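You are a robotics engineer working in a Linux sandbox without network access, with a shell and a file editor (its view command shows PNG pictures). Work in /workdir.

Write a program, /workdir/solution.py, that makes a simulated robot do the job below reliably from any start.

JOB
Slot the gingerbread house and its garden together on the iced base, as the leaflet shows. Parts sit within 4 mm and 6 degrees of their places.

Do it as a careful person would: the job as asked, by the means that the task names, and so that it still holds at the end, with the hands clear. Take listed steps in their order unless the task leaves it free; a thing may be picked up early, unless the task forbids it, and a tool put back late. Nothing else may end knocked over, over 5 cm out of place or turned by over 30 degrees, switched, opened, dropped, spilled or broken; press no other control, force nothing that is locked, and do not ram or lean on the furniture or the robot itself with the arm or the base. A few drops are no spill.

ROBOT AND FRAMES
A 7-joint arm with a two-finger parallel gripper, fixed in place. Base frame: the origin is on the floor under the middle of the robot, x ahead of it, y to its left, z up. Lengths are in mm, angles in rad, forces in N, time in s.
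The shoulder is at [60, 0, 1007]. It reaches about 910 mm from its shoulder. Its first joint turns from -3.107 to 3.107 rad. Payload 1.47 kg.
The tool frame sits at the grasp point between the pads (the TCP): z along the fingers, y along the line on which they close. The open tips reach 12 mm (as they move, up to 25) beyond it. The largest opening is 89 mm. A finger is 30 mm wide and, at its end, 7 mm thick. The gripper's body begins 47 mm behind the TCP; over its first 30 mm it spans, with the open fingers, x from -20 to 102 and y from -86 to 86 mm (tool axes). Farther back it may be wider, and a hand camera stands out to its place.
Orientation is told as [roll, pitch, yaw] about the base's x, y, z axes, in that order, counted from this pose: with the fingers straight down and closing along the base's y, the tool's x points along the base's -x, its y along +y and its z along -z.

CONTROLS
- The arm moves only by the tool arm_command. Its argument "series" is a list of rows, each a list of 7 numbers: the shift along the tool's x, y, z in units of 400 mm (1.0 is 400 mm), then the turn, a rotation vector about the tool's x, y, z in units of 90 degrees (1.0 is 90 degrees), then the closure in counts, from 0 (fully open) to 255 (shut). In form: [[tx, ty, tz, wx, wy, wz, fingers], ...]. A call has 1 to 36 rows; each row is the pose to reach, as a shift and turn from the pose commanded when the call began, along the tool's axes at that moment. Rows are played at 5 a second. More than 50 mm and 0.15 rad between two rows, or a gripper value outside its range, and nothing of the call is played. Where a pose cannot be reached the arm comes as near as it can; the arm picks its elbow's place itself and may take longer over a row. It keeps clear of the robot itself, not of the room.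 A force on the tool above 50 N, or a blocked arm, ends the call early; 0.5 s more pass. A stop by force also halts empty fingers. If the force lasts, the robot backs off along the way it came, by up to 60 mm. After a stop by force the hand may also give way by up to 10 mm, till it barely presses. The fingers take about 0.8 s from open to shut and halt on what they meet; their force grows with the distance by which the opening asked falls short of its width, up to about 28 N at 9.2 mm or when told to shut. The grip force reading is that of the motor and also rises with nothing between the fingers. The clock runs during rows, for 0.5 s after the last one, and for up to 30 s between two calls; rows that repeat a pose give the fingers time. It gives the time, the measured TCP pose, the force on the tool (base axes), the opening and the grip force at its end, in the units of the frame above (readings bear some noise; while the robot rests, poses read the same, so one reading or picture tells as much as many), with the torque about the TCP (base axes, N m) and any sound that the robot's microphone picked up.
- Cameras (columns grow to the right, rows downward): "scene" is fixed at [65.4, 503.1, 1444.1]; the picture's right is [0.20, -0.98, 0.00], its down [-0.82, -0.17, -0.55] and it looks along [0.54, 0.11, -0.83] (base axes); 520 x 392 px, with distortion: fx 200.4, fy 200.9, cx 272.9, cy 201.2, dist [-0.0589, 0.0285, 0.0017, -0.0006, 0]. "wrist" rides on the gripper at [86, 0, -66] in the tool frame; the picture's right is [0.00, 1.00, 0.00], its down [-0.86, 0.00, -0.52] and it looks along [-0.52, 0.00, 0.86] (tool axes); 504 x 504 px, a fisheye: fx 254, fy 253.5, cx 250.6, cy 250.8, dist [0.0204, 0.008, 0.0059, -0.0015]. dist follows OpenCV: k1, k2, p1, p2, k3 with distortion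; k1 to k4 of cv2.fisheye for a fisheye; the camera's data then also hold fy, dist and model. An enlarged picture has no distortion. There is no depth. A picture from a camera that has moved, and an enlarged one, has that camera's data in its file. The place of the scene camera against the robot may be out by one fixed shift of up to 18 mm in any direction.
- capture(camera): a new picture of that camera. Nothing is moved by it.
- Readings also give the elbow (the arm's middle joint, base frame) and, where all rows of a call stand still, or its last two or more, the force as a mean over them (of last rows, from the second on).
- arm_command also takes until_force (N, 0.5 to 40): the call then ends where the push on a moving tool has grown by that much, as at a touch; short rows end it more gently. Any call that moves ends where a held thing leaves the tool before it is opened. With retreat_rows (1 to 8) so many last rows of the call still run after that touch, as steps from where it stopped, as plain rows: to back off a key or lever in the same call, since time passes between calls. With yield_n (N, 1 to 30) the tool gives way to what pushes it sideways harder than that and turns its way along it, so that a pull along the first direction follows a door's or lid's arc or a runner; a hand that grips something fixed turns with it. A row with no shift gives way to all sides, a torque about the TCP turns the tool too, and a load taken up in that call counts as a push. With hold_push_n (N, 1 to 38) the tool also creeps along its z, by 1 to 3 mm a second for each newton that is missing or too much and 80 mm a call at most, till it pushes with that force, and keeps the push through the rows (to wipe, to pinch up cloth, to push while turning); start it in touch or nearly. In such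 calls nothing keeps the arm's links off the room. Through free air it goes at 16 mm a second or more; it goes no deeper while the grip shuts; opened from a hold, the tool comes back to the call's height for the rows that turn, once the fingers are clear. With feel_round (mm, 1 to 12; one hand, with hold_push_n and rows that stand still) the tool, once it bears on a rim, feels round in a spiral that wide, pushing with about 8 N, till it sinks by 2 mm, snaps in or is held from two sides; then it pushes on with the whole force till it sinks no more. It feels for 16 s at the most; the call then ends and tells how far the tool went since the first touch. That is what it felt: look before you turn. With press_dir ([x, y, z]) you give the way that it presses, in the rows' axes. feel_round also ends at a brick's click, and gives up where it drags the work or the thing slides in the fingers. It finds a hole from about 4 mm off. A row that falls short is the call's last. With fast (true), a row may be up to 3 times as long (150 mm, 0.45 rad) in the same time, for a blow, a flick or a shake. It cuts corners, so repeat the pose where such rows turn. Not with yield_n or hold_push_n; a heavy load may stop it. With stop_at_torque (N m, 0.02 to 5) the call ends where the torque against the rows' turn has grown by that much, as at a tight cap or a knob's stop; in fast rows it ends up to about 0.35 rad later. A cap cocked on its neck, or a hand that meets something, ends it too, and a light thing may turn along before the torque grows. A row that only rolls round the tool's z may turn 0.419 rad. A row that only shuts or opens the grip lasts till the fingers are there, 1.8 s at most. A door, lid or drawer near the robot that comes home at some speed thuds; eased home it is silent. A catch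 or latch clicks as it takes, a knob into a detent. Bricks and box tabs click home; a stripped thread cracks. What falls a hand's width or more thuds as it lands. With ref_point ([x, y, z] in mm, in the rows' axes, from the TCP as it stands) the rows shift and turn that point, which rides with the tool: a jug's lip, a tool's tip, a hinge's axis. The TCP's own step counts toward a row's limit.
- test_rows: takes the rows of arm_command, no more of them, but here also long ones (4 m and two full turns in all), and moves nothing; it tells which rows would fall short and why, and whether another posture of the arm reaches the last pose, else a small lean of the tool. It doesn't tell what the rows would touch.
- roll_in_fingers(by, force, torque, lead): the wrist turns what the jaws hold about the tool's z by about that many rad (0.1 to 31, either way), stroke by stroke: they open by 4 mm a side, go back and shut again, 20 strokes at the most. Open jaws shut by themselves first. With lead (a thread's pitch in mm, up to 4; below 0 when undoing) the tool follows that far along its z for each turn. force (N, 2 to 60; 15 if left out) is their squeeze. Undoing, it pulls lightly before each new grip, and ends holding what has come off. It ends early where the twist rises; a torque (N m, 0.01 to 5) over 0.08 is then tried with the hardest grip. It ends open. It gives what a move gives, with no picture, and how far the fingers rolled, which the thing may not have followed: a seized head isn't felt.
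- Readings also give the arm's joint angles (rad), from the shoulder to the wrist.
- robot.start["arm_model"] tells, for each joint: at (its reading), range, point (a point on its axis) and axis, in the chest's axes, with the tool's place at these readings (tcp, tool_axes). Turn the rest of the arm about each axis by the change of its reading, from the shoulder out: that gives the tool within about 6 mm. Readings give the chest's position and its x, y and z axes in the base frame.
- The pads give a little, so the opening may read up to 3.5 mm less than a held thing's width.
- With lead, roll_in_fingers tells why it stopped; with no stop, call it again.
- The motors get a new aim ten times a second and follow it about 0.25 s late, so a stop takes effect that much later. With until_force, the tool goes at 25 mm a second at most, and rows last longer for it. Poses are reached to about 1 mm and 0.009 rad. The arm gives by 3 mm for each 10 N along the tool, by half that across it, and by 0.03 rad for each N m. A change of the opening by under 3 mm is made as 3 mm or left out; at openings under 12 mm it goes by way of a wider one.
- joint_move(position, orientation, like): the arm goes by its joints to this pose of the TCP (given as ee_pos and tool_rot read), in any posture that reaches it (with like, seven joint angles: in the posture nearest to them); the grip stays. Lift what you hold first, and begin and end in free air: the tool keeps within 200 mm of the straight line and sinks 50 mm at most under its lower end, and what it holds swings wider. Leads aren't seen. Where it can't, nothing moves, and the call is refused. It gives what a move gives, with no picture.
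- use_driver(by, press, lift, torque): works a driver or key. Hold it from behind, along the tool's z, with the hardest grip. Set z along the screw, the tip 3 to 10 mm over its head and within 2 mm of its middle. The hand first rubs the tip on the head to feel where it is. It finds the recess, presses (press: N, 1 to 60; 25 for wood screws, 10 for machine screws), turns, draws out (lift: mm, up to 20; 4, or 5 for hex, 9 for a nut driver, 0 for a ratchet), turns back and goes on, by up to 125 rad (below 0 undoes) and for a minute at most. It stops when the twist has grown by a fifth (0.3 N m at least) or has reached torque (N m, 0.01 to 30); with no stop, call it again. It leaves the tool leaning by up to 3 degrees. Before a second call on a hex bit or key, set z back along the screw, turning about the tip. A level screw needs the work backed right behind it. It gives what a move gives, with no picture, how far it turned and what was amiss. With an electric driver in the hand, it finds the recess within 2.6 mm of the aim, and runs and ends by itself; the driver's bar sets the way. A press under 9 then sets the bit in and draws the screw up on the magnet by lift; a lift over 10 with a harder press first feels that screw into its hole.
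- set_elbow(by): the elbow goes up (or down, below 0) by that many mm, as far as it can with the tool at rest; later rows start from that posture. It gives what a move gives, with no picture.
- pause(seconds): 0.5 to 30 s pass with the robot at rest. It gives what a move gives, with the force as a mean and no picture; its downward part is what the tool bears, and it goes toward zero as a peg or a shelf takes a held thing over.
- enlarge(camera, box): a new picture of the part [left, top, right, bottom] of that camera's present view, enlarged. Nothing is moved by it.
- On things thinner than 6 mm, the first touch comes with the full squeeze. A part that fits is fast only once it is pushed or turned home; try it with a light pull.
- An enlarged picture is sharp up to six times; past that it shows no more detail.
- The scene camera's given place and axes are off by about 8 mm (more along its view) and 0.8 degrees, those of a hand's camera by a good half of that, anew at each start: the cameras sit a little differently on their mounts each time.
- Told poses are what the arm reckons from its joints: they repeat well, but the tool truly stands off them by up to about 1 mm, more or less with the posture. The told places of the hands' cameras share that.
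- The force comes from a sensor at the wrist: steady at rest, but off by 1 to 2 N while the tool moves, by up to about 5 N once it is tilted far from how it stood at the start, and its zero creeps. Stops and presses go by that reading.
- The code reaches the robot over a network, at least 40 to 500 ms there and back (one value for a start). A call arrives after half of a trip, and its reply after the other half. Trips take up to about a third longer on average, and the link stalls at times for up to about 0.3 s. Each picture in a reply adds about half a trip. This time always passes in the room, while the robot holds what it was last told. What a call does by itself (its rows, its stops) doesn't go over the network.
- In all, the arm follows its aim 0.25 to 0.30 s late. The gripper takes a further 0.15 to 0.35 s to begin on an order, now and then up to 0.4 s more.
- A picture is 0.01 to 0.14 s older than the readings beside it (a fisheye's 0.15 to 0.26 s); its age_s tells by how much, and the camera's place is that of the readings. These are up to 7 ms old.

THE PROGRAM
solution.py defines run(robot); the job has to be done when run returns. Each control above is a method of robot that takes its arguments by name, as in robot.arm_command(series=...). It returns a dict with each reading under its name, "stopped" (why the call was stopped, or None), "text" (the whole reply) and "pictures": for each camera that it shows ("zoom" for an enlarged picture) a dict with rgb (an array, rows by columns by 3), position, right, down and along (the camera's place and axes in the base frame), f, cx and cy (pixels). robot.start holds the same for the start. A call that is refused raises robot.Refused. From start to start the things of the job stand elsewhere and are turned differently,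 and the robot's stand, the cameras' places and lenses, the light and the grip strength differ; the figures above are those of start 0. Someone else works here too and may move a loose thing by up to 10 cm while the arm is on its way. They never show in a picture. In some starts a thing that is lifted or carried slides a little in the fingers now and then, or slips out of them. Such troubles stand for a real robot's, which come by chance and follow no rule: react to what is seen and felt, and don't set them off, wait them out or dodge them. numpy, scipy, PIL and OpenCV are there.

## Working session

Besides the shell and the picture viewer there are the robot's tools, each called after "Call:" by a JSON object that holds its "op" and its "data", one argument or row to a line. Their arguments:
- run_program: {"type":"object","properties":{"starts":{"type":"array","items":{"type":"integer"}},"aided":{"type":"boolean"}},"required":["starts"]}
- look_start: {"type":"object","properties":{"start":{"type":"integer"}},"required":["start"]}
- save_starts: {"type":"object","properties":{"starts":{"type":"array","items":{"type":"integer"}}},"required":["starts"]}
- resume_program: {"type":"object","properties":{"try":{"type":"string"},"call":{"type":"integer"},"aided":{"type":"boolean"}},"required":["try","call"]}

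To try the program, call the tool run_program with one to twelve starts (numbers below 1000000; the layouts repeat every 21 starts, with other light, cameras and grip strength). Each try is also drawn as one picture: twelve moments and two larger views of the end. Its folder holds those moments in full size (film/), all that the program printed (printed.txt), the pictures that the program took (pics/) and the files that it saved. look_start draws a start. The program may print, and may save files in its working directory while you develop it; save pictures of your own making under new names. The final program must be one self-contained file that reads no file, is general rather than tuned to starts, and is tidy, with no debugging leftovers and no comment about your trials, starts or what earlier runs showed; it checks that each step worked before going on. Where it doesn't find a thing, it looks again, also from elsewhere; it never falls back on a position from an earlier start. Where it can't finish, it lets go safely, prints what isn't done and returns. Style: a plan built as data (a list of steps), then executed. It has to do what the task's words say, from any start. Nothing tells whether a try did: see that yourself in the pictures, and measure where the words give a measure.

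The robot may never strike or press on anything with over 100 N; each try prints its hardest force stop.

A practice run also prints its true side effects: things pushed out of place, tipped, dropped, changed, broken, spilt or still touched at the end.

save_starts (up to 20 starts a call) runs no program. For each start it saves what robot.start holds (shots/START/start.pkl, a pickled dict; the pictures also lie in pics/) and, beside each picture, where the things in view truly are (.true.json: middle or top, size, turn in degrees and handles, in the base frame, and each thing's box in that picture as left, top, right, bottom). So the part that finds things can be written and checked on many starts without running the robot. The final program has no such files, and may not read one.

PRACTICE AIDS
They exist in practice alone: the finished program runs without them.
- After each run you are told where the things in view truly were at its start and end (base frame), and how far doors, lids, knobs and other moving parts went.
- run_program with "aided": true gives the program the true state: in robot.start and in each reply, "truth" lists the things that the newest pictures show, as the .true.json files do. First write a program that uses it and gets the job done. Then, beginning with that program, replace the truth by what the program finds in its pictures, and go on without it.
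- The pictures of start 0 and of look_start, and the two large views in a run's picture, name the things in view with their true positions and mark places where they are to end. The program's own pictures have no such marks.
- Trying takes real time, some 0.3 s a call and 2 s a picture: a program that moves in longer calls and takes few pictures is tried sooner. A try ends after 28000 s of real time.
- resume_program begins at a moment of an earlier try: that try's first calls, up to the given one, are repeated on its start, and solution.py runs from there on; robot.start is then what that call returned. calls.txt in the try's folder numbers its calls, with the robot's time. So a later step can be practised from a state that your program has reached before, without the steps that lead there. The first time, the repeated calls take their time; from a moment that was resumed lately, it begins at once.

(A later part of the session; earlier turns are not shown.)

```bash
cd /workdir; cat src/70_scene.py | head -300
```

```text
# ---------------------------------------------------------------------------------------------
# Looking, and getting about
# ---------------------------------------------------------------------------------------------

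class Eyes:
    """Takes the pictures."""

    def __init__(self, robot, arm):
        self.robot, self.arm, self.wide = robot, arm, robot.start["pictures"]
        self.told_mount = inverse(arm.pose) @ told_pose(self.wide["wrist"])
        self.cameras = {"wrist": Camera(self.told_mount), "scene": Camera(np.eye(4))}
        for name, camera in self.cameras.items():
            camera.gains = grey_gains(self.wide[name]["rgb"])

    def view(self, name, picture):
        carrier = Frame(self.arm.pose if name == "wrist" else told_pose(picture))
        shape = hand(round(self.arm.opening))[name == "scene"]
        return View(picture, self.cameras[name], carrier, Body("hand", shape, self.arm.pose))

    def look(self, name, points=None):
        """A view from that camera, enlarged round the points where they are in sight."""
        wide = self.view(name, self.wide[name])
        places = np.zeros((0, 2)) if points is None else wide.project(points)
        places = places[wide.shows(places, 0)]
        if len(places):
            size = int(np.clip(np.ptp(places, axis=0).max(), 84, 300))
            corner = np.clip((places.min(0) + places.max(0) - size) / 2, 0, (wide.width - size, wide.height - size))
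            left, top = corner.astype(int).tolist()
            picture = self.robot.enlarge(camera=name, box=[left, top, left + size, top + size])["pictures"]["zoom"]
        else:
            picture = self.robot.capture(camera=name)["pictures"][name]
        if name == "wrist":
            self.arm.sighted(told_pose(picture) @ inverse(self.told_mount))
        return self.view(name, picture)


def around(body, margin):
    """The corners of a box round the body."""
    return carry(body.pose, list(product(*zip(body.shape.low - margin, body.shape.high + margin))))


def side_in_sight(part, lenses, bodies):
    """How much of a part's side, or of the snowman's face, can be seen from each of the lenses' places."""
    points = carry(part.pose, part.shape.points[::len(part.shape.points) // 24 + 1])
    sights = unit(lenses[:, None] - points)
    rays = points[:, None] + sights[:, :, None] * np.arange(5, 125, 5)[:, None]
    size, facing = part.shape.high - part.shape.low, sights @ part.pose[:3, :2]
    seen = -2 * facing[..., 1] if part.kind is SNOWMEN else np.abs(facing) @ unit(size[1::-1])
    for body in bodies:
        if body is not part and body.shape.distance(carry(inverse(body.pose), points), 90).min() < 90:
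            seen *= body.shape.distance(carry(inverse(body.pose), rays), 1).min(-1) > 0
    return seen.mean(1)


class Mover:
    """Takes the hand, and what it holds, from place to place without touching anything."""

    ROOM = 16.0
    LENS = np.array([86.0, 0.0, -66.0])
    UNSEEN = (Body("loose things", TABLE, shift(z=TABLE_HEIGHT + 52)),)

    def __init__(self, arm, bodies):
        self.arm, self.kinematics, self.bodies = arm, arm.kinematics, bodies

    def room(self, poses, cap=ROOM, also=()):
        arm, poses = self.arm, np.reshape(poses, (-1, 4, 4))
        others = [body for body in self.bodies if not body.rides_on(arm.tool)] + list(also)
        moving = [(hand(round(arm.opening))[1], np.eye(4))]
        moving += [(body.shape, inverse(arm.pose) @ body.pose) for body in self.bodies if body.rides_on(arm.tool)]
        return np.min([clearance(shape, poses @ T, others, cap) for shape, T in moving], 0)

    def reaches(self, poses):
        return self.kinematics.postures(poses)[1].max() < np.inf

    def passable(self, poses, room):
        steps = np.array(steps_through(poses, 12, 0.08))
        return self.kinematics.stretch(steps).max() < 642 and self.room(steps, room + 0.1).min() >= room

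    def ways_out(self, T):
        """Poses in free air to which a straight move leads from the pose, with their distances, the nearest first."""
        room, outward = min(6, self.room(T)[0]) - 1, self.kinematics.outward(T[:3, 3])
        moves = np.array(list(product((0, 35, 70, 110, 160, 230), (0, 60, 140, -70))))
        distances = np.abs(moves) @ (1, 1.5)
        ways = np.array([shift(*(lift * Z - pull * outward)) @ T for lift, pull in moves])
        free = (self.kinematics.postures(ways)[1] < np.inf) & (self.room(ways, also=self.UNSEEN) >= self.ROOM)
        return [(distances[k], ways[k]) for k in np.argsort(distances) if free[k] and (
            distances[k] == 0 or self.kinematics.stretch(T) > 640 or self.passable([T, ways[k]], room))]

    def route(self, goal):
        """Poses that lead to the goal; none if no way is free."""
        arm = self.arm
        windings, (distance, angle) = arm.windings(goal, self.kinematics.postures(goal)[0][0]), apart(arm.pose, goal)
        if distance < 130 and angle < 0.5 and not windings:
            if self.passable([arm.pose, goal], min(6, *self.room([arm.pose, goal])) - 1.5):
                return [goal]
        pairs = product(self.ways_out(arm.pose), self.ways_out(goal))
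        for (_, out), (_, back) in sorted(pairs, key=lambda pair: pair[0][0] + pair[1][0]):
            sweep = arm.sweep(out, back, windings)
            if self.reaches(sweep[::2]) and self.passable(sweep, self.ROOM - 1):
                return sweep + [goal]
        return []

    def travel(self, goal):
        arm = self.arm
        if not self.reaches(goal):
            raise Trouble("a pose is out of reach")
        for attempt in range(3):
            if self.kinematics.swivel(arm.joints) > 0.35:
                arm.raise_elbow()
            if attempt == 2 or (arm.is_tangled() and (attempt or apart(arm.pose, goal)[0] > 130)):
                self.untangle()
            route = self.route(goal)
            if route and arm.follow(route):
                return
            if arm.stopped if route else not self.ways_out(goal):
                break
        raise Trouble("the arm didn't get through")

    def lookout(self, heading, lean):
        """The pose, high up, from which the hand camera looks over the table in that direction."""
        foot = shift(*self.kinematics.points[1, :2]) @ turn(Z, np.clip(heading, -2, 2))
        return foot @ shift(330 + 160 * lean, 0, TABLE_HEIGHT + 370) @ tool_turn(0, lean)

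    def untangle(self):
        """Goes by the joints, in short stages and along the clearest curve, into the usual posture high up."""
        arm, kinematics = self.arm, self.kinematics
        arm.follow([way for _, way in self.ways_out(arm.pose)[:1]])
        goal = kinematics.postures(self.lookout(bearing(kinematics.outward(arm.pose[:3, 3])), 0))[0][0]
        bulges = np.random.default_rng(0).normal(size=(120, 1, 7)) * np.linspace(0, 0.7, 120)[:, None, None]
        shares = np.linspace(0, 1, 17)[1:, None] ** 1.5
        curves = arm.joints + shares * (goal - arm.joints) + np.sin(np.pi * shares ** 0.7) * bulges
        curves = np.clip(curves, kinematics.low - 0.1, kinematics.high + 0.1)
        tools, points, _ = kinematics.forward(curves.reshape(-1, 7))
        inward = np.linalg.norm(np.stack([tools[:, :2, 3], points[:, 6, :2]]) - kinematics.points[1, :2], axis=2).min(0)
        danger = (ramp(-self.room(tools, 50), -50, 0) ** 2 + ramp(-inward, -260, -120) ** 2
                  + ramp(-points[:, 3, 2], -TABLE_HEIGHT - 220, -TABLE_HEIGHT - 80) ** 2)
        best = np.argmin(danger.reshape(len(curves), -1).sum(1) + 0.1 * np.linalg.norm(bulges[:, 0], axis=1))
        for k, (T, joints) in enumerate(zip(tools.reshape(len(curves), -1, 4, 4)[best], curves[best]), 1):
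            if k == len(shares) or np.abs(joints - arm.joints).max() > 0.3:
                if not arm.jump(T, joints) and arm.stopped:
                    break

    def vantages(self, point, distances, part=None):
        """Goes to one pose after another from which the hand camera sees the point, each from a new side.

        With a part, it prefers poses that show the part's side.
        """
        outward, used = bearing(self.kinematics.outward(point)), []
        leans = [(0, 0), (40, 0), (55, 0)] + [(25, towards) for towards in range(0, 360, 60)]
        turns = np.array([tool_turn(outward + yaw * DEG, lean * DEG, outward + towards * DEG)
                          for yaw in range(-140, 141, 35) for lean, towards in leans])
        sights = unit([(-0.18, 0, 1)] + ([(-0.3, -0.8, 1), (-0.3, 0.8, 1)] if part else []))

        def angles(A, B):
            return np.arccos(np.clip((np.einsum("kij,ij->k", A[:, :3, :3], B[:3, :3]) - 1) / 2, -1, 1))

        for distance in distances:
            poses = np.concatenate([shift(*point) @ turns @ shift(*-self.LENS - distance * sight) for sight in sights])
            lenses = carry_many(poses, self.LENS[None])[:, 0]
            costs = self.kinematics.postures(poses)[1] + 0.5 * leaning(poses) + 0.3 * angles(poses, self.arm.pose)
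            for T, lens in used:
                costs += 2 * ramp(-angles(poses, T), -1.6, 0) + 3 * ramp(unit(lenses - point) @ unit(lens - point), 0.8, 1)
            if part:
                costs -= 7 * side_in_sight(part, lenses, self.bodies)
            costs[self.room(poses, 30) < 30] = np.inf
            for k in np.argsort(costs)[:min(6, np.isfinite(costs).sum())]:
                try:
                    self.travel(poses[k])
                except Trouble:
                    continue
                used.append((poses[k], lenses[k]))
                yield
                break

    def overview(self, heading, lean):
        T = self.lookout(heading, lean)
        if self.arm.pose[2, 3] < TABLE_HEIGHT + 340 or not self.arm.jump(T, self.kinematics.postures(T)[0][0]):
            self.travel(T)


# ---------------------------------------------------------------------------------------------
# Keeping track of where things are
# ---------------------------------------------------------------------------------------------

# Each board's shape, its marks while nothing has been taken from it, and those that last.
BOARDS = {"base": (BASE, BASE_MARKS, BASE_MARKS), "rack": (RACK, FULL_RACK_MARKS, RACK_MARKS),
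          "tray": (TRAY, FULL_TRAY_MARKS, TRAY_MARKS)}
ON_TABLE = freedom((5, 5, 0.03), (0.03, 0.03, 1.5))
JUST_MEASURED = freedom((1.5, 1.5, 0.03), (0.03, 0.03, 0.4))
UNDER_HAND = freedom((5, 5, 1), (0.15, 0.15, 1.5))
ARM_ERROR = freedom(0.5, 0.12)


class Scene:
    """Finds the things on the table and measures them."""

    def __init__(self, eyes, mover):
        self.eyes, self.mover, self.bodies = eyes, mover, mover.bodies
        self.table = Body("table", TABLE, shift(z=TABLE_HEIGHT))
        self.boards = {name: Body(name, shape, np.eye(4)) for name, (shape, *_) in BOARDS.items()}
        self.base, self.leaflet = self.boards["base"], Body("leaflet", LEAFLET, np.eye(4))
        self.parts = [Part(step, step.stock, self.boards[step.board]) if step.board else Part(step, np.eye(4))
                      for step in PLAN]
        self.bodies.append(self.table)
        self.surveyed = False

    def load(self, board):
        return [board] + [part for part in self.parts if part.parent is board]

    def know(self, *bodies):
        self.bodies += [body for body in bodies if body not in self.bodies]

    def forget(self, body):
        self.bodies[:] = [other for other in self.bodies if other is not body]

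    def fit(self, views, bodies, free, reach, priors=None):
        """A fit in which boards lie level on the table, and the fixed camera may be a little off."""
        level = {board: spot(*board.position[:2], self.table.position[2] - board.shape.low[2], bearing(board.pose[:, 0]))
                 for board in self.boards.values() if board in free}
        fixed = self.eyes.cameras["scene"]
        if any(view.camera is fixed for view in views):
            free = {fixed: freedom(1.5, 0.02)} | free
        return Fit(views, bodies, free, self.bodies, reach, level | (priors or {}))

    def look_over(self, turns, lean=25):
        """Wide views of the table from high up, round the direction of the base."""
        heading, views = bearing(self.mover.kinematics.outward(self.base.position)), []
        for angle in turns:
            with suppress(Trouble):
                self.mover.overview(heading + angle * DEG, lean * DEG)
            views.append(self.eyes.look("wrist"))
        return views

    def survey(self):
        """Finds the boards and the leaflet, and calibrates both cameras on them."""
        eyes, height = self.eyes, self.table.position[2]
        first = [eyes.view(name, picture) for name, picture in eyes.wide.items()]
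        self.base.local = max((vote([view], BASE_MARKS, height) for view in first), key=lambda found: found[0])[1]
        views = self.look_over((0,), 50) + self.look_over((40, 0, -40))
        for board in self.boards.values():
            self.guess_board(board, views)
            self.know(*self.load(board))
        self.leaflet.local = vote(views, LEAFLET_MARKS, height, 100, 6)[1]
        if clearance(LEAFLET, self.leaflet.pose, self.boards.values(), 5)[0] > -5:
            self.know(self.leaflet)
        for board in self.boards.values():
            self.find_board(board, self.calibrate if board is self.base else self.measure_board)
        self.calibrate_fixed_camera()
        self.surveyed = True
        return views

    def guess_board(self, board, views):
        _, at_first, lasting = BOARDS[board.name]
        pattern, near = (lasting, board.pose) if self.surveyed else (at_first, None)
        board.local = vote(views, pattern, self.table.position[2], near=near)[1] @ shift(z=BOARD)

    def find_board(self, board, measure):
        """Measures a board where it should be; if it isn't there, looks for it, farther round each time."""
        last = board.local
        for turns in ((), (0, 40, -40), (80, 20, -20, -80), (120, 60, -60, -120)):
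            if turns:
                self.guess_board(board, self.look_over(turns))
            if measure(board):
                return
            board.local = last
        raise Trouble(f"the {board.name} isn't to be seen")

    def calibrate(self, base):
        """Measures the base from several sides, and with it the hand camera's mount and colour cast."""
        camera, views, fit = self.eyes.cameras["wrist"], [], None
        for _ in self.mover.vantages(base.position, (320, 220, 220, 220)):
            views.append(self.eyes.look("wrist", around(base, 10)))
            if len(views) == 1:
                self.balance(views[0])
                if self.fit(views, [base], {base: freedom(10, (0.5, 0.5, 3))}, 14).support(base)[1] < 0.5:
                    return False
        if len(views) > 2:
            fit = self.fit(views, [base], {base: freedom(10, (0.05, 0.05, 3)), camera: freedom(5, 0.6)}, 10,
                           {camera: self.eyes.told_mount})
            self.table.local = shift(z=base.position[2] + BASE.low[2])
        return fit is not None and fit.support(base)[1] > 0.6

    def balance(self, view):
        """Sets a camera's gains so that the icing on the base is white."""
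        cells = np.array(list(product(range(-120, 121, 4), range(-100, 101, 4), [0])))
        places = view.project(carry(self.base.pose, cells))
        columns, rows = places[view.shows(places)].astype(int).T
        if len(rows) > 200:
            view.camera.gains = grey_gains(view.picture["rgb"][rows, columns])
            view.balance()

    def calibrate_fixed_camera(self):
        camera = self.eyes.cameras["scene"]
        views = [self.eyes.look("scene", around(board, 25)) for board in self.boards.values()]
        self.balance(views[0])
        for view in views:
            view.balance()
        seen, guessed = vote(views[:1], BASE_MARKS, self.table.position[2])
        offset = self.base.position - guessed[:3, 3] - BOARD * Z
        if seen > 0.5 and np.linalg.norm(offset) < 50:
```

```bash
cd /workdir; cat src/70_scene.py | tail -n +301
```

```text
            camera.local = shift(*(offset @ views[0].pose[:3, :3]))
        bodies = [body for board in self.boards.values() for body in self.load(board)]
        self.fit(views, bodies, {camera: freedom(15, 1)}, 14, {camera: np.eye(4)})

    def measure_board(self, board):
        """Measures a board and what stands on it from above. Tells whether it is there."""
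        for _ in self.mover.vantages(carry(board.pose, board.shape.centre), (320, 260)):
            view = self.eyes.look("wrist", around(board, 20))
            fit = self.fit([view], self.load(board), {board: freedom((10, 10, 1.5), (0.15, 0.15, 3))}, 16)
            found, shares = np.array([fit.support(body) for body in self.load(board)]).T
            if (found[0] > 80 and shares[0] > 0.65) or found.sum() > 0.5 * (found / (shares + 1e-9)).sum() + 20:
                return True
        return False

    def misfits(self, board):
        """The parts on a board that a look from above doesn't show as they should be."""
        for _ in self.mover.vantages(carry(board.pose, board.shape.centre), (300,)):
            fit = self.fit([self.eyes.look("wrist", around(board, 20))], self.load(board), {board: ON_TABLE}, 8)
            return [part for part in self.load(board)[1:] if fit.support(part)[1] < 0.5]
        return []

    def measure(self, part, closely):
        """Measures a part where it should be, or from afar its board. Tells whether it is there."""
        board = part.parent
        view = self.eyes.look("wrist", around(part, 90 if board and not closely else 30))
        if not board:
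            part.put(part.pose, Frame(shift(*part.middle)))
            fit = self.fit([view], [part], {part.parent: ON_TABLE}, 6 if closely else 10)
        elif closely:
            fit = self.fit([view], self.load(board), {part: part.kind.play, board: JUST_MEASURED}, 3.5)
        else:
            fit = self.fit([view], self.load(board), {board: ON_TABLE}, 10)
        found = fit.finds(part) or (board and not closely and fit.finds(board))
        if not found:
            fit.undo()
        part.put(part.pose, board)
        return found

    def measure_held(self, part, place, wary):
        """Measures how the part lies in the fingers, and the board under it. Tells whether the board is there.

        The hand camera judges heights poorly. So the part is taken to sit as deep in the fingers as it
        did, unless a wary look with both cameras shows plainly that it has slid.
        """
        board, goal, hold = place.parent, Body("", part.shape, place.goal()), part.parent
        near = [body for body in self.load(board)[1:] if np.linalg.norm(body.position - goal.position) < 110]
        view = self.eyes.look("wrist", np.r_[around(part, 8), around(goal, 20)])

        def fitted(views, slid, reach):
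            free = {board: UNDER_HAND, hold: hold.play(slid)} | {body: freedom(0.5, 0.3) for body in near}
            fit = self.fit(views, [board, part] + near, free, reach, {hold: hold.likeliest()})
            found = any(fit.finds(body) for body in [board] + near)
            fit.undo(near if found else free)
            return fit, found

        if wary and hold.flat:
            fit, _ = fitted([view, self.eyes.look("scene", around(goal, 70))], True, 8)
            slip = between(fit.before[hold], hold.local)
            if not (fit.finds(part) and (hold.felt or slip[2] < -4 or abs(slip[4]) > 2.3 * DEG)):
                hold.local = fit.before[hold]
        fit, found = fitted([view], False, 5)
        if part.kind is CANES and hold.flat:
            self.count_stripes(view, part, fit.before[hold])
        hold.measured |= found
        return found

    def count_stripes(self, view, cane, before):
        """Finds the tilt of a held cane. Its stripes look alike, so the fit starts from several."""
        hold, results = cane.parent, []
        start = before @ shift(y=between(before, hold.local)[1])
        for angle in (0, 3, -3, 6, -6):
            hold.local = start @ turn(Y, angle * DEG)
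            fit = self.fit([view], [cane], {hold: freedom((1.5, 0.05, 0.02), (0.15, 3, 0.15))}, 2.5, {hold: start})
            results.append((fit.support(cane)[0] * (1 - 0.01 * abs(angle)), hold.local))
        hold.local = max(results, key=lambda result: result[0])[1]

    def examine(self, part, from_here=False):
        """Tells whether a part is about where it should be, and measures it."""
        if part.kind is not SNOWMEN:
            return bool(self.look_round(part, from_here))
        for _ in range(3):
            views = self.look_round(part)
            if not views:
                return False
            before = part.pose
            if not self.find_nose(part, views):
                part.local = part.local @ turn(Z, 120 * DEG)
            if apart(before, part.pose)[1] < 25 * DEG:
                break
        return True

    def align(self, views, point):
        """Brings views into agreement by the board that is nearest to the point, if they show it."""
        board = min(self.boards.values(), key=lambda board: board.shape.distance(carry(inverse(board.pose), [point]), 500)[0])
        fit = self.fit(views, [board], {board: ON_TABLE} | {view.carrier: ARM_ERROR for view in views}, 4)
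        fit.undo([board] if fit.finds(board) else None)

    def look_round(self, part, from_here=False):
        """Measures a part from two sides. Returns the views, if they show it."""
        points, board = around(part, 25 if part.parent else 35), part.parent
        views = [self.eyes.look("wrist", points)] if from_here else []
        for _ in self.mover.vantages(points.mean(0), [200] * (2 - len(views)), part):
            views.append(self.eyes.look("wrist", points))
        if not views:
            return []
        free = {part: part.kind.misfit if board else freedom(3, 5)}
        if board:
            free |= {board: ON_TABLE} | {view.carrier: ARM_ERROR for view in views}
        else:
            self.align(views, part.middle)
        believed, best, found = part.local, 0.0, {}
        for k, upset in enumerate(AS_IS + part.kind.upsets):
            part.local = believed @ upset
            fit = self.fit(views, self.load(board) if board else [part], free, 6)
            share = fit.support(part)[1] - 0.15 * (k > 0)
            if fit.finds(part) and share > max(best, 0.4) and not (board and fit.doubts(part)):
                best, found = share, {frame: frame.local for frame in free}
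            fit.undo()
            if best > 0.65:
                break
        for frame, local in ({part: believed} | found).items():
            frame.local = local
        if found and not board:
            self.lay_level(part)
        return views if found else []

    def relief(self):
        """The height of the table, or of a board, in each cell of the map, and whether a slot is there."""
        height = self.table.position[2]
        low, high = (np.array([board.shape.distance(carry(inverse(board.pose), plane(height + z))) < 0
                               for board in self.boards.values()]) for z in (4, 16))
        relief = np.max([np.where(cells, board.position[2], height) for cells, board in zip(low, self.boards.values())], 0)
        return relief, maximum_filter((low & ~high).any(0), 3)

    def lay_level(self, part):
        """Takes a part that is seen all but at rest on the table or on a board to lie just so."""
        up, middle = part.level_side(), part.middle
        if up is not None:
            T = stood(part.shape, turn(np.cross(up, Z), 1) @ pose(part.pose[:3, :3]))
            ground = [self.table] + list(self.boards.values())
            for floor in [body.position[2] for body in ground]:
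                there = shift(*middle[:2], floor) @ T
                if abs(carry(there, part.shape.centre)[2] - middle[2]) < 3:
                    if abs(clearance(part.shape, there, ground, 1)[0]) < 0.5:
                        return part.put(there)

    def find(self, part, views=()):
        """Searches for a part that isn't where it should be. Tells whether it is found."""
        self.forget(part)
        tried = []
        for point in self.hunches(part, views):
            if sum(np.linalg.norm(point - other) < 30 for other in tried) < 2:
                tried.append(point)
                if self.identify(part, point):
                    return True
        return False

    def hunches(self, part, views):
        """Where to look for a part: wherever something stands out, and on the boards.

        With no views to start from, the part was seen before, and the search spreads from there.
        """
        height, last = self.table.position[2] + 28, None if views else part.middle[:2]
        if not views:
            yield np.r_[last, height]
        for turns in ((0, 40, -40), (20, -20, -65, 65), (0, 45, 90, -45, -90)):
            points = list(self.oddities(views or self.look_over(turns), height)[:4])
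            points += [np.r_[carry(board.pose, board.shape.centre)[:2], height] for board in self.boards.values()]
            yield from points if last is None else sorted(points, key=lambda point: np.linalg.norm(point[:2] - last))
            views = ()

    def oddities(self, views, height):
        """Points within reach where the views show something unknown on the table, the plainest first."""
        known, cells = [body for body in self.bodies if body is not self.table], plane(height)
        busy, seen = sum(corners_and_curves(view, view.cover(known + [view.hand], 4) | view.cover(
            [body for body in known if body is self.leaflet], 20), height) for view in views)
        reach = np.linalg.norm((cells - self.mover.kinematics.points[1])[..., :2], axis=-1)
        score = busy / (seen + 1) * (reach > 250) * (reach < 950)
        for body in known:
            if body.parent is None:
                margin = 28 if body is self.leaflet else 8
                score *= body.shape.distance(carry(inverse(body.pose), cells - 18 * Z), 30) > margin
        peaks = (score == maximum_filter(score, 19)) & (score > 0.03)
        return cells[peaks][np.argsort(-score[peaks])]

    def identify(self, part, point):
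        """Looks from several sides whether the part is near the point, and measures how it lies.

        Where something like it shows, but not how it lies, it looks again, at that thing's side.
        """
        views = []
        for count, radius in ((3, 140), (2, part.shape.radius + 55), (2, part.shape.radius + 55)):
            area = point + np.c_[np.r_[circle(radius), circle(radius / 2)], np.zeros(48)]
            vantages = self.mover.vantages(point, [240] * count, part if views else None)
            views = views[-2:] + [self.eyes.look("wrist", area) for _ in vantages]
            if len(views) < 2:
                return False
            self.align(views, point)
            likely, fits = self.recognise(part, point, views)
            if fits:
                self.know(part)
                if part.kind is SNOWMEN:
                    self.find_nose(part, views)
                if self.examine(part):
                    return True
                self.forget(part)
            if not (likely or fits):
                return False
            point = part.middle
        return False

    def recognise(self, part, point, views):
        """Tells whether the views show something like the part, and whether its outline fits; if so, puts it there."""
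        known = [body for body in self.bodies if body is not self.table]
        ghost, middle = Body(part.name, part.shape, np.eye(4)), shift(*part.shape.centre)

        def tried(T, reach=4):
            ghost.put(T, Frame(T @ middle))
            fit = Fit(views, [ghost], {ghost.parent: freedom(4, 6)}, self.bodies + [ghost], reach)
            found, share = fit.support(ghost)
            if part.kind is CANES:
                share = min(share, 1.6 * fit.support(ghost, top=40)[1])
            gap = clearance(part.shape, ghost.pose, self.bodies, 10)[0]
            adrift = max(ramp(gap, 2.5, 8), ramp(-gap, 2, 4))
            found *= all(np.mean(body.shape.distance(carry(inverse(body.pose) @ ghost.pose, part.shape.points)) < 1) < 0.6
                         for body in known if isinstance(body, Part))
            found *= np.linalg.norm(ghost.position[:2] - self.mover.kinematics.points[1, :2]) < 950
            return found * share ** 2 * (1 - 0.8 * adrift), found > 30 and share > (0.45 if found > 250 else 0.55), ghost.pose

        def best(results):
            return max(results, key=lambda result: result[0])

        sheets = [Sheet(view, part.shape, point, known) for view in views]
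        step = part.step
        homes = [self.base.pose @ step.place] + ([self.boards[step.board].pose @ step.stock] if step.board else [])
        poses = np.array(likely_poses(sheets, part.kind, point, homes, *self.relief()) + [part.pose])
        agreement = sum(sheet.agreement(poses) for sheet in sheets)
        first = best(map(tried, poses))
        alike = first[2] @ part.kind.lookalikes
        alike = alike[np.argsort(-sum(sheet.agreement(alike) for sheet in sheets))[:24]]
        result = best([first, *map(tried, alike)])
        _, fits, T = result if result[1] else best([result] + [tried(T, 0.12 * part.shape.radius + 3) for T in poses])
        likely = agreement.max() > 0.3
        if fits or likely:
            part.put(T if fits else poses[agreement.argmax()])
        return likely, fits

    def find_nose(self, snowman, views):
        """Turns the snowman about his axis to where the views show his nose. Tells whether they do."""
        angles, nose = np.arange(0, 360, 1.5) * DEG, np.array([(0, -y, 38) for y in (12.2, 13.2, 14.2)])
        points = carry_many(snowman.pose @ np.array([turn(Z, angle) for angle in angles]), nose)
        score = np.zeros(len(angles))
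        for view in views:
            depth, _ = view.trace(points[:, 1], [Body("", Shape(*SNOWMAN.solids[:-1]), snowman.pose)])
            clear = depth > np.linalg.norm(points[:, 1] - view.pose[:3, 3], axis=1)
            score += clear * likeness(ORANGE, view.sample(view.project(points))).mean(1)
        score = gaussian_filter1d(score, 2.5, mode="wrap")
        if score.max() > 0.25:
            snowman.local = snowman.local @ turn(Z, angles[score.argmax()])
        return score.max() > 0.25
```

```bash
cd /workdir; cat src/75_insert.py src/80_build.py
```

```text
# ---------------------------------------------------------------------------------------------
# Setting a part in by sight and touch
# ---------------------------------------------------------------------------------------------

class Guess:
    """The odds of where an opening truly is, counted from where it is seen to be."""

    CELL = 0.1
    GRID = np.stack(np.meshgrid(*[np.arange(-50, 51) * CELL] * 2, indexing="ij"), -1)

    def __init__(self, window, across, doubt):
        """The sight is surer across the pads than along them."""
        self.window = window
        distance = np.hypot(self.GRID @ across / 0.7, self.GRID @ (across[1], -across[0]) / 1.1) / doubt
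        self.odds, self.hints = (1 + distance ** 2 / 4) ** -3, 1.0

    def best(self):
        chance = uniform_filter(self.odds * (0.15 + self.hints), 2 * np.round(self.window / self.CELL) + 1, mode="constant")
        chance = gaussian_filter(chance, 0.3 / self.CELL, mode="constant")
        return self.GRID[np.unravel_index(chance.argmax(), chance.shape)]

    def rule_out(self, offset, widening, far_end, force):
        """Takes in that the part met something at the offset.

        far_end holds the log odds that its +x end did. A force that is well aslant points to the opening.
        """
        miss, push = offset - self.GRID, np.linalg.norm(force[:2])
        along, across = np.moveaxis(expit((self.window + widening - np.abs(miss)) / 0.15), -1, 0)
        self.odds *= 0.05 + 0.5 * (1 - across) + across * (1 - along) * expit(far_end * np.sign(miss[..., 0]))
        self.odds /= self.odds.sum()
        trust = ramp(push, 0.5, 1.5) * ramp(push / max(force[2], 1), 0.25, 0.42)
        self.hints *= np.minimum(1, 2 * expit(-2 * trust * (miss @ unit(force[:2]))))


class Insertion:
    """Brings the held part over a place, lines it up by sight and lowers it by touch.

    Levels are heights over the place. The last rim that the part has to pass is sharp, so there it
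    goes down step by step: at rest the wrist feels a touch too light to turn the part in the fingers.
    By then the part has sunk by about the give.
    """

    TOUCH, PRESS, STEP, GIVE = 1.3, 3.0, 1.2, 0.9

    def __init__(self, scene, part):
        self.scene, self.arm, self.part, self.hold = scene, scene.mover.arm, part, part.parent
        self.place, self.doubt = self.hold.place, 1 if self.hold.origin.parent else 1.5
        self.rim = DEPTH if self.place.interlocks else self.place.entry

    def over(self, level, offset=(0, 0)):
        """The tool's pose that has the part at that level and offset."""
        return self.place.goal(offset, level) @ inverse(self.part.pose) @ self.arm.pose

    def error(self):
        return between(self.place.pose, self.part.pose @ inverse(self.place.stance))

    def level(self):
        return self.error()[2]

    def check_grip(self):
        if not self.arm.holds(self.hold.width):
            raise Trouble(f"the {self.part.name} slipped out")

    def look(self, wary=False):
        """Measures the part and the base. Tells whether the part seems to have slid in the fingers."""
        self.check_grip()
        before = self.hold.local
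        if not self.scene.measure_held(self.part, self.place, wary):
            raise Trouble("the base isn't where it was")
        slip = between(before, self.hold.local)
        return abs(slip[2]) > 2.5 or abs(slip[4]) > 3 * DEG

    def line_up(self, level, offset):
        for _ in range(3):
            if np.linalg.norm(self.error()[3:]) > 0.3 * DEG:
                self.arm.settle(self.over(level, offset), self.place.pose[:3, 2])

    def lower(self, level, offset, step):
        way = [self.over(self.level() - 1, offset), self.over(level, offset)]
        return self.arm.follow(way, step=step, until_force=self.PRESS)

    def lift(self, level):
        self.arm.follow([shift(*(level - self.level()) * self.place.pose[:3, 2]) @ self.arm.pose], step=2.5)

    def load(self, rest):
        """The force and the torque on the tool since it read so, in the place's axes."""
        return (self.arm.wrench - rest) @ self.place.pose[:3, :3]

    def feel_down(self, top, bottom, offset):
        """Steps down till the part bears on something. Tells whether it does."""
        rest = self.arm.wrench
        return any(not self.arm.send([self.over(level, offset)] * 3) or self.load(rest)[0, 2] > self.TOUCH
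                   for level in np.arange(top, bottom, -self.STEP))

    def probe(self, offset):
        """Lowers the part at the offset till it meets something. Returns the load then."""
        rest = self.arm.wrench
        if self.level() > self.rim + 9:
            if self.place.interlocks and self.level() > self.place.entry:
                self.line_up(self.place.entry + 5, offset)
            if not self.lower(self.rim + 5, offset, 1.8):
                return self.load(rest)
            self.look()
        self.line_up(self.rim + 4.5, offset)
        rest = self.arm.wrench
        if not self.feel_down(self.rim + 2 * self.STEP, self.rim - 4, offset):
            self.lower(-2.5, offset, 0.9)
        return self.load(rest)

    def sound(self, top):
        """Touches the base beside the opening, till sight and touch agree on how far the part reaches down.

        Tells whether they differed.
        """
        beside = (0, 8)
        for attempt in range(3):
            self.lift(top)
            self.arm.follow([self.over(top, beside)], step=2.5, swing=0.03)
            self.feel_down(top - self.STEP, self.rim - 12, beside)
            self.check_grip()
            early, top = self.level() - self.rim + self.GIVE, self.rim + 8
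            if abs(early) < 2:
                self.lift(self.rim + 4.5)
                return attempt > 0
            self.hold.let_out(early)
            self.lift(top)
            self.look(wary=True)
        return True

    def far_end(self, force, torque):
        """The log odds that the foot of the part was met at its +x end, and not at the other."""
        points, goal = carry(self.place.stance, self.part.shape.points), self.place.pose
        half = points[points[:, 2] < 1, 0].max() * (self.rim == DEPTH)
        x, _, z = carry(inverse(goal), self.arm.pose[:3, 3]) - self.error()[:3]
        spot_x = x + (-z * force[0] - torque[1]) / max(force[2], self.TOUCH)
        return np.clip(2 * half * spot_x / 30 ** 2, -2.5, 2.5)

    def first_guess(self):
        return Guess(self.place.window, unit(self.hold.pose[:3, 1] @ self.place.pose[:3, :2]), self.doubt)

    def may_let_go(self, attempt):
        """Tells whether the part is in, or at least so far between its fellows that it can't fall.

        With each touch it may creep up in the fingers, so later it has to go deeper.
        """
        early = self.level() - self.rim
        if self.place.interlocks and attempt > 4:
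            return early < 3
        return early < (14 if not self.rim else -4.8 if attempt < 3 else -7.2)

    def run(self):
        """Tells whether the part went in."""
        entry, in_slot = self.place.entry, self.place.entry == DEPTH
        self.scene.mover.travel(self.over(entry + 18))
        if self.place.parent is None:
            self.lower(0.8, (0, 0), 1.2)
            return True
        if self.look(wary=True) and in_slot:
            self.sound(self.rim + 14)
        elif apart(self.arm.pose, self.over(entry + 14))[0] > 6:
            self.arm.follow([self.over(entry + 16)], step=4)
        guess = self.first_guess()
        for attempt in range(8 if self.hold.lay_level or self.place.interlocks else 28):
            force, torque = self.probe(guess.best())
            self.check_grip()
            if self.may_let_go(attempt):
                return True
            early = self.level() - self.rim + self.GIVE
            guess.rule_out(self.error()[:2], 1.2 * (early > 15), self.far_end(force, torque), force)
            if self.place.interlocks and 2.5 < early < 14:
                self.hold.let_out(early)
                guess = self.first_guess()
            elif in_slot and (abs(early) > 2 or attempt % 5 == 1) and self.sound(self.level() + DEPTH + 3):
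                guess = self.first_guess()
            self.lift(max(self.level(), self.rim) + 4.5)
            if self.look(wary=attempt % 2 or self.hold.felt) and in_slot:
                self.sound(self.rim + 9)
        return False


# ---------------------------------------------------------------------------------------------
# Doing the steps
# ---------------------------------------------------------------------------------------------

class Builder:
    """Carries out the plan.

    The arm goes on for about the overrun before a drop is felt.
    """

    ROUNDS, OVERRUN = 16, 70.0

    def __init__(self, robot):
        self.arm = Arm(robot)
        self.kinematics = self.arm.kinematics
        self.mover = Mover(self.arm, [])
        self.scene = Scene(Eyes(robot, self.arm), self.mover)
        self.planner, self.base = Planner(self.scene), self.scene.base

    def prepare(self):
        self.arm.fingers(gap_for(THICK))
        views = self.scene.survey()
        for part in self.scene.parts:
            if part.step.board is None:
                self.scene.find(part, views)
        with suppress(Trouble):
            self.draw_rack_near()

    def draw_rack_near(self):
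        """Pulls the rack round a little by one of its parts, if its far parts are hard to reach."""
        rack, kinematics = self.scene.boards["rack"], self.kinematics
        load = self.scene.load(rack)
        others = [body for body in self.scene.bodies if body not in load and body is not self.scene.table]
        far = [part for part in load[1:] if part.kind in (WALLS, GABLES)]
        middle = shift(*RACK.centre)

        def moved(x, y, degrees):
            return rack.pose @ middle @ spot(x, y, 0, degrees * DEG) @ inverse(middle)

        def effort(x, y, degrees):
            total = 3 * any((x, y, degrees)) + np.hypot(x, y) / 30 + abs(degrees) / 15
            for part in far:
                grips, widths, costs, _ = grips_of(part.kind)
                usual = (grips[:, 2, 2] < -0.7) & (widths == THICK)
                poses = moved(x, y, degrees) @ part.local @ grips[usual]
                total += np.min(costs[usual] + 2 * leaning(poses) + 2 * kinematics.strain(shift(z=25) @ poses))
            return total

        shifts = [(0, 0)] + [tuple(point) for radius in (20, 38) for point in circle(radius, 0, 0, 7, np.pi, 2 * np.pi)]
        moves = sorted(((*point, degrees) for point in shifts for degrees in range(-21, 22, 7)),
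                       key=lambda move: effort(*move))
        for move in moves[:moves.index((0, 0, 0))]:
            way = steps_through([rack.pose, moved(*move)], 8, 0.05)
            if clearance(RACK, way, others, 7).min() >= min(6, clearance(RACK, rack.pose, others, 7)[0] - 1):
                return self.drag(rack, way[-1])

    def drag(self, board, goal):
        """Slides a board over the table by a part that stands in it."""
        for handle in [part for part in self.scene.load(board)[1:] if part.kind is FENCES]:
            transfer = self.planner.best(handle, [Place(handle.pose, board, 0)])
            if transfer:
                grip = self.grasp(handle, transfer).grip
                way = steps_through([board.pose, goal], 2, 0.01)
                self.arm.follow([T @ handle.local @ grip for T in way], step=3, swing=0.02, until_force=25)
                board.local = self.arm.pose @ inverse(handle.local @ grip)
                self.let_go(transfer.width)
                return self.scene.find_board(board, self.scene.measure_board)

    def approach(self, part, grip, opening):
        """Looks at the part on the way to it, and brings the fingers to it."""
        arm = self.arm
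        arm.fingers(opening)
        for back, closely in ((2.5 * STANDOFF, False), (STANDOFF, True)):
            T = part.pose @ grip @ shift(z=-back)
            if self.kinematics.postures(T)[1][0] > 8 or self.mover.room(T)[0] < 3:
                T = part.pose @ grip @ shift(z=-STANDOFF)
            try:
                self.mover.travel(T)
            except Trouble:
                part.vain_grips.append(part.pose @ grip)
                raise
            if not self.scene.measure(part, closely):
                raise Trouble(f"the {part.name} isn't where it was")
        T, gently = part.pose @ grip, 0 if part.parent else 7
        if arm.follow([T @ shift(z=4 - STANDOFF), T @ shift(z=-gently)], step=4.5, until_force=4.5) and gently:
            arm.follow([T], step=1.2, until_force=3)
        if apart(arm.pose, T)[0] > (4 if gently else 2.5):
            part.vain_grips.append(T)
            self.back_off()
            raise Trouble(f"the fingers met something at the {part.name}")

    def slide(self, part, slide):
        """Pushes a part over the ground, or draws it along under the fingertips, and finds it again."""
        arm = self.arm
        self.approach(part, slide.grip, slide.opening)
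        before, start, end = part.middle, arm.pose, shift(*slide.move) @ arm.aim
        if slide.presses:
            way = steps_through([arm.aim, end], 2.5, 0.03)
            for rows in [[arm.aim] * 8] + [way[k:k + 14] for k in range(0, len(way), 14)]:
                height = shift(z=arm.aim[2, 3] - rows[0][2, 3])
                went = arm.send([height @ T for T in rows], hold_push_n=5, press_dir=(-Z @ arm.aim[:3, :3]).tolist())
                if not went or arm.pose[2, 3] < start[2, 3] - 4:
                    break
        else:
            arm.follow([end], step=3, until_force=4)
        part.put(shift(*(arm.pose - start)[:2, 3]) @ part.pose)
        arm.follow([shift(*unit(slide.move) * (0 if slide.presses else -4)) @ arm.aim])
        self.back_off()
        self.search(part)
        part.vain_slides = part.vain_slides + [slide] if np.linalg.norm(part.middle - before) < 7 else []

    def grasp(self, part, transfer):
        """Closes the fingers on the part. Returns the transfer as gripped."""
        arm = self.arm
        self.approach(part, transfer.grip, gap_for(transfer.width))
        lean = np.arctan2(*part.pose[2, 1:3])
        if part.parent and transfer.width < 10 and part.pose[2, 2] > 0.9 and DEG < abs(lean) < 12 * DEG:
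            part.local = part.local @ shift(z=5) @ turn(X, -lean) @ shift(z=-5)
            arm.follow([part.pose @ transfer.grip], step=3, swing=0.04, until_force=4.5)
        off = between(part.pose @ transfer.grip, arm.pose) * (1, 0, 1, 0, 1, 0)
        arm.pinch(transfer.width, part.kind.squeeze + 4 * ramp(transfer.width, 20, 60))
        if not arm.holds(transfer.width):
            part.vain_grips.append(arm.pose)
            self.let_go(transfer.width)
            raise Trouble(f"the fingers missed the {part.name}")
        return transfer._replace(grip=transfer.grip @ twist(off))

    def back_off(self):
        self.arm.follow([self.arm.aim @ shift(z=-STANDOFF)], step=10)

    def let_go(self, width):
        self.arm.fingers(gap_for(width))
        self.back_off()

    def is_at_home(self, part):
        """Tells whether the part is in its place, however well or badly."""
        return part.parent is self.base and apart(part.home(self.base), part.pose)[0] < 30

    def is_covered(self, part):
        """Tells whether a part of a later step is in place over this one."""
        later = [other for other in self.scene.parts[self.scene.parts.index(part) + 1:] if self.is_at_home(other)]
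        return self.is_at_home(part) and clearance(part.shape, shift(z=20) @ part.pose, later, 1)[0] < -2

    def mates(self, part):
        """The parts of earlier steps with which this one interlocks."""
        earlier = self.scene.parts[:self.scene.parts.index(part)] if part.step.entry > 2 * DEPTH else []
        return [other for other in earlier if clearance(part.shape, part.home(self.base), [other], 2)[0] < 2]

    def way_up(self):
        """The move that frees a loose part once it is held: straight up, or aslant from under something."""
        def rubbing(way):
            poses = [shift(*way * distance) @ self.arm.aim for distance in range(4, 37, 4)]
            return ramp(-self.mover.room(poses, 2), -1, 2).sum() - way[2] + self.kinematics.strain(poses[-1]) / 10

        return 30 * min([Z] + [unit((x, y, z)) for z in (6, 2, 0.8, 0.2) for x, y in circle(1, count=8)], key=rubbing)

    def pick(self, part, transfer):
        """Takes the part up."""
        arm, depth = self.arm, part.step.entry if self.is_at_home(part) else DEPTH if part.parent is self.base else STOCK_DEPTH
        transfer = self.grasp(part, transfer)
        origin = Place(part.pose, part.parent, depth, (2, 0.5))
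        Hold(arm, part, transfer, origin)
        if not arm.follow([shift(*((depth + 9) * Z if origin.parent else self.way_up())) @ arm.aim], step=4):
            raise Trouble(f"the {part.name} didn't come up")

    def sits(self, part):
        """Tells whether the part is in its place. At first it has to be well within the tolerance."""
        there = part in self.scene.bodies and not part.rides_on(self.arm.tool)
        return there and part.error(self.base) < (0.75 if part.puts < 3 else 0.95)

    def put(self, part):
        """Sets the held part where it is to go, lets go and looks at it. One that won't go in may be taken back."""
        hold = part.parent
        while not Insertion(self.scene, part).run():
            if not (hold.lay_level or hold.place.interlocks) or hold.place is hold.origin:
                raise Trouble(f"the {part.name} won't go in")
            hold.place = hold.origin if hold.origin.parent and not hold.lay_level else Place(hold.origin.pose, None, 0)
        if hold.place.parent:
            part.set_at(hold.place)
        else:
            part.put(part.pose)
        part.puts += self.sits(part)
        self.let_go(hold.width)
        if not self.scene.examine(part, from_here=True):
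            raise Trouble(f"the {part.name} isn't where it was put")
        if self.is_at_home(part) and not self.sits(part):
            self.scene.examine(part)

    def stands(self, part):
        """Tells whether the part stands in a board about as it should, wherever that board is now."""
        if part.parent:
            self.scene.find_board(part.parent, self.scene.measure_board)
            self.scene.know(part)
            if self.scene.examine(part):
                return True
        self.scene.forget(part)
        return False

    def recover(self, part):
        """Finds out how things stand after a trouble."""
        arm, scene = self.arm, self.scene
        if part.rides_on(arm.tool):
            hold = part.parent
            if arm.holds(hold.width):
                return scene.find_board(self.base, scene.measure_board)
            part.put(part.pose)
            scene.forget(part)
            self.let_go(hold.width)
            back, on = ((place.goal() - part.pose)[:3, 3] * (1, 1, 0) for place in (hold.origin, hold.place))
            way_back = np.linalg.norm(back)
            fell = shift(*unit(back) * min(way_back, self.OVERRUN)) @ part.pose
            for place, close in ((hold.place, np.linalg.norm(on) < 15), (hold.origin, way_back < 2 * self.OVERRUN)):
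                part.put(place.goal(), place.parent)
                if close and self.stands(part):
                    return
            part.put(fell)
        elif part in scene.bodies:
            self.stands(part)

    def inspect(self, part):
        """Looks at a part once more. What differs from before has to be seen twice."""
        sat = self.sits(part)
        if not self.is_covered(part) and not (self.scene.examine(part) and self.sits(part) == sat):
            if not self.scene.examine(part):
                self.scene.forget(part)

    def search(self, part):
        """Finds a lost part, and checks the things that it may have struck."""
        if not self.scene.find(part):
            part.rounds += self.ROUNDS // 2
            return
        for board in self.scene.boards.values():
            if clearance(part.shape, part.pose, [board], 120)[0] < 120:
                for other in self.scene.misfits(board):
                    self.inspect(other)

    def advance(self, part):
        """Does the next thing that brings the part nearer to its place."""
        try:
            if part not in self.scene.bodies:
                self.search(part)
            elif part.rides_on(self.arm.tool):
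                self.put(part)
            elif self.is_covered(part):
                raise Trouble(f"something rests on the {part.name}")
            elif transfer := self.planner.onward(part) or self.planner.aside(part):
                self.pick(part, transfer)
                self.put(part)
            elif slide := self.planner.slide(part):
                self.slide(part, slide)
            else:
                raise Trouble(f"no grip suits the {part.name}")
        except Trouble:
            with suppress(Trouble):
                self.recover(part)
        if self.sits(part):
            part.put(part.home(self.base) if part.error(self.base) < 0.5 else part.pose, self.base)
        elif not part.rides_on(self.arm.tool):
            for mate in self.mates(part):
                self.inspect(mate)

    def work_off(self):
        """Works on the first step that isn't done, till all are."""
        while undone := [part for part in self.scene.parts if not self.sits(part)]:
            part = max(undone, key=lambda part: part.rides_on(self.arm.tool))
            part.rounds += 1
            if part.rounds > self.ROUNDS:
                raise Trouble(f"the {part.name} can't be put in its place")
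            self.advance(part)

    def build(self):
        self.prepare()
        self.work_off()
        for part in self.scene.parts:
            self.inspect(part)
        self.work_off()

    def withdraw(self):
        """Sets down what the hand may still hold, and takes the hand clear."""
        arm, scene = self.arm, self.scene
        for part in [part for part in scene.parts if part.rides_on(arm.tool)]:
            hold = part.parent
            with suppress(Trouble):
                self.mover.travel(shift(z=hold.origin.entry + 15) @ hold.origin.pose @ inverse(part.pose) @ arm.pose)
            arm.follow([shift(z=scene.table.position[2] - arm.pose[2, 3]) @ arm.aim], step=4, until_force=3)
            part.put(part.pose)
            self.let_go(hold.width)
        with suppress(Trouble):
            self.mover.overview(bearing(self.kinematics.outward(self.base.position)), 0)


def run(robot):
    builder = Builder(robot)
    try:
        builder.build()
    except (Trouble, robot.Refused) as trouble:
        print(f"Stopped: {trouble}.")
    left = [part.name for part in builder.scene.parts if not builder.sits(part)]
    with suppress(robot.Refused):
        builder.withdraw()
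    print(f"Not in place: {', '.join(left)}." if left else "The house and its garden are built.")
```

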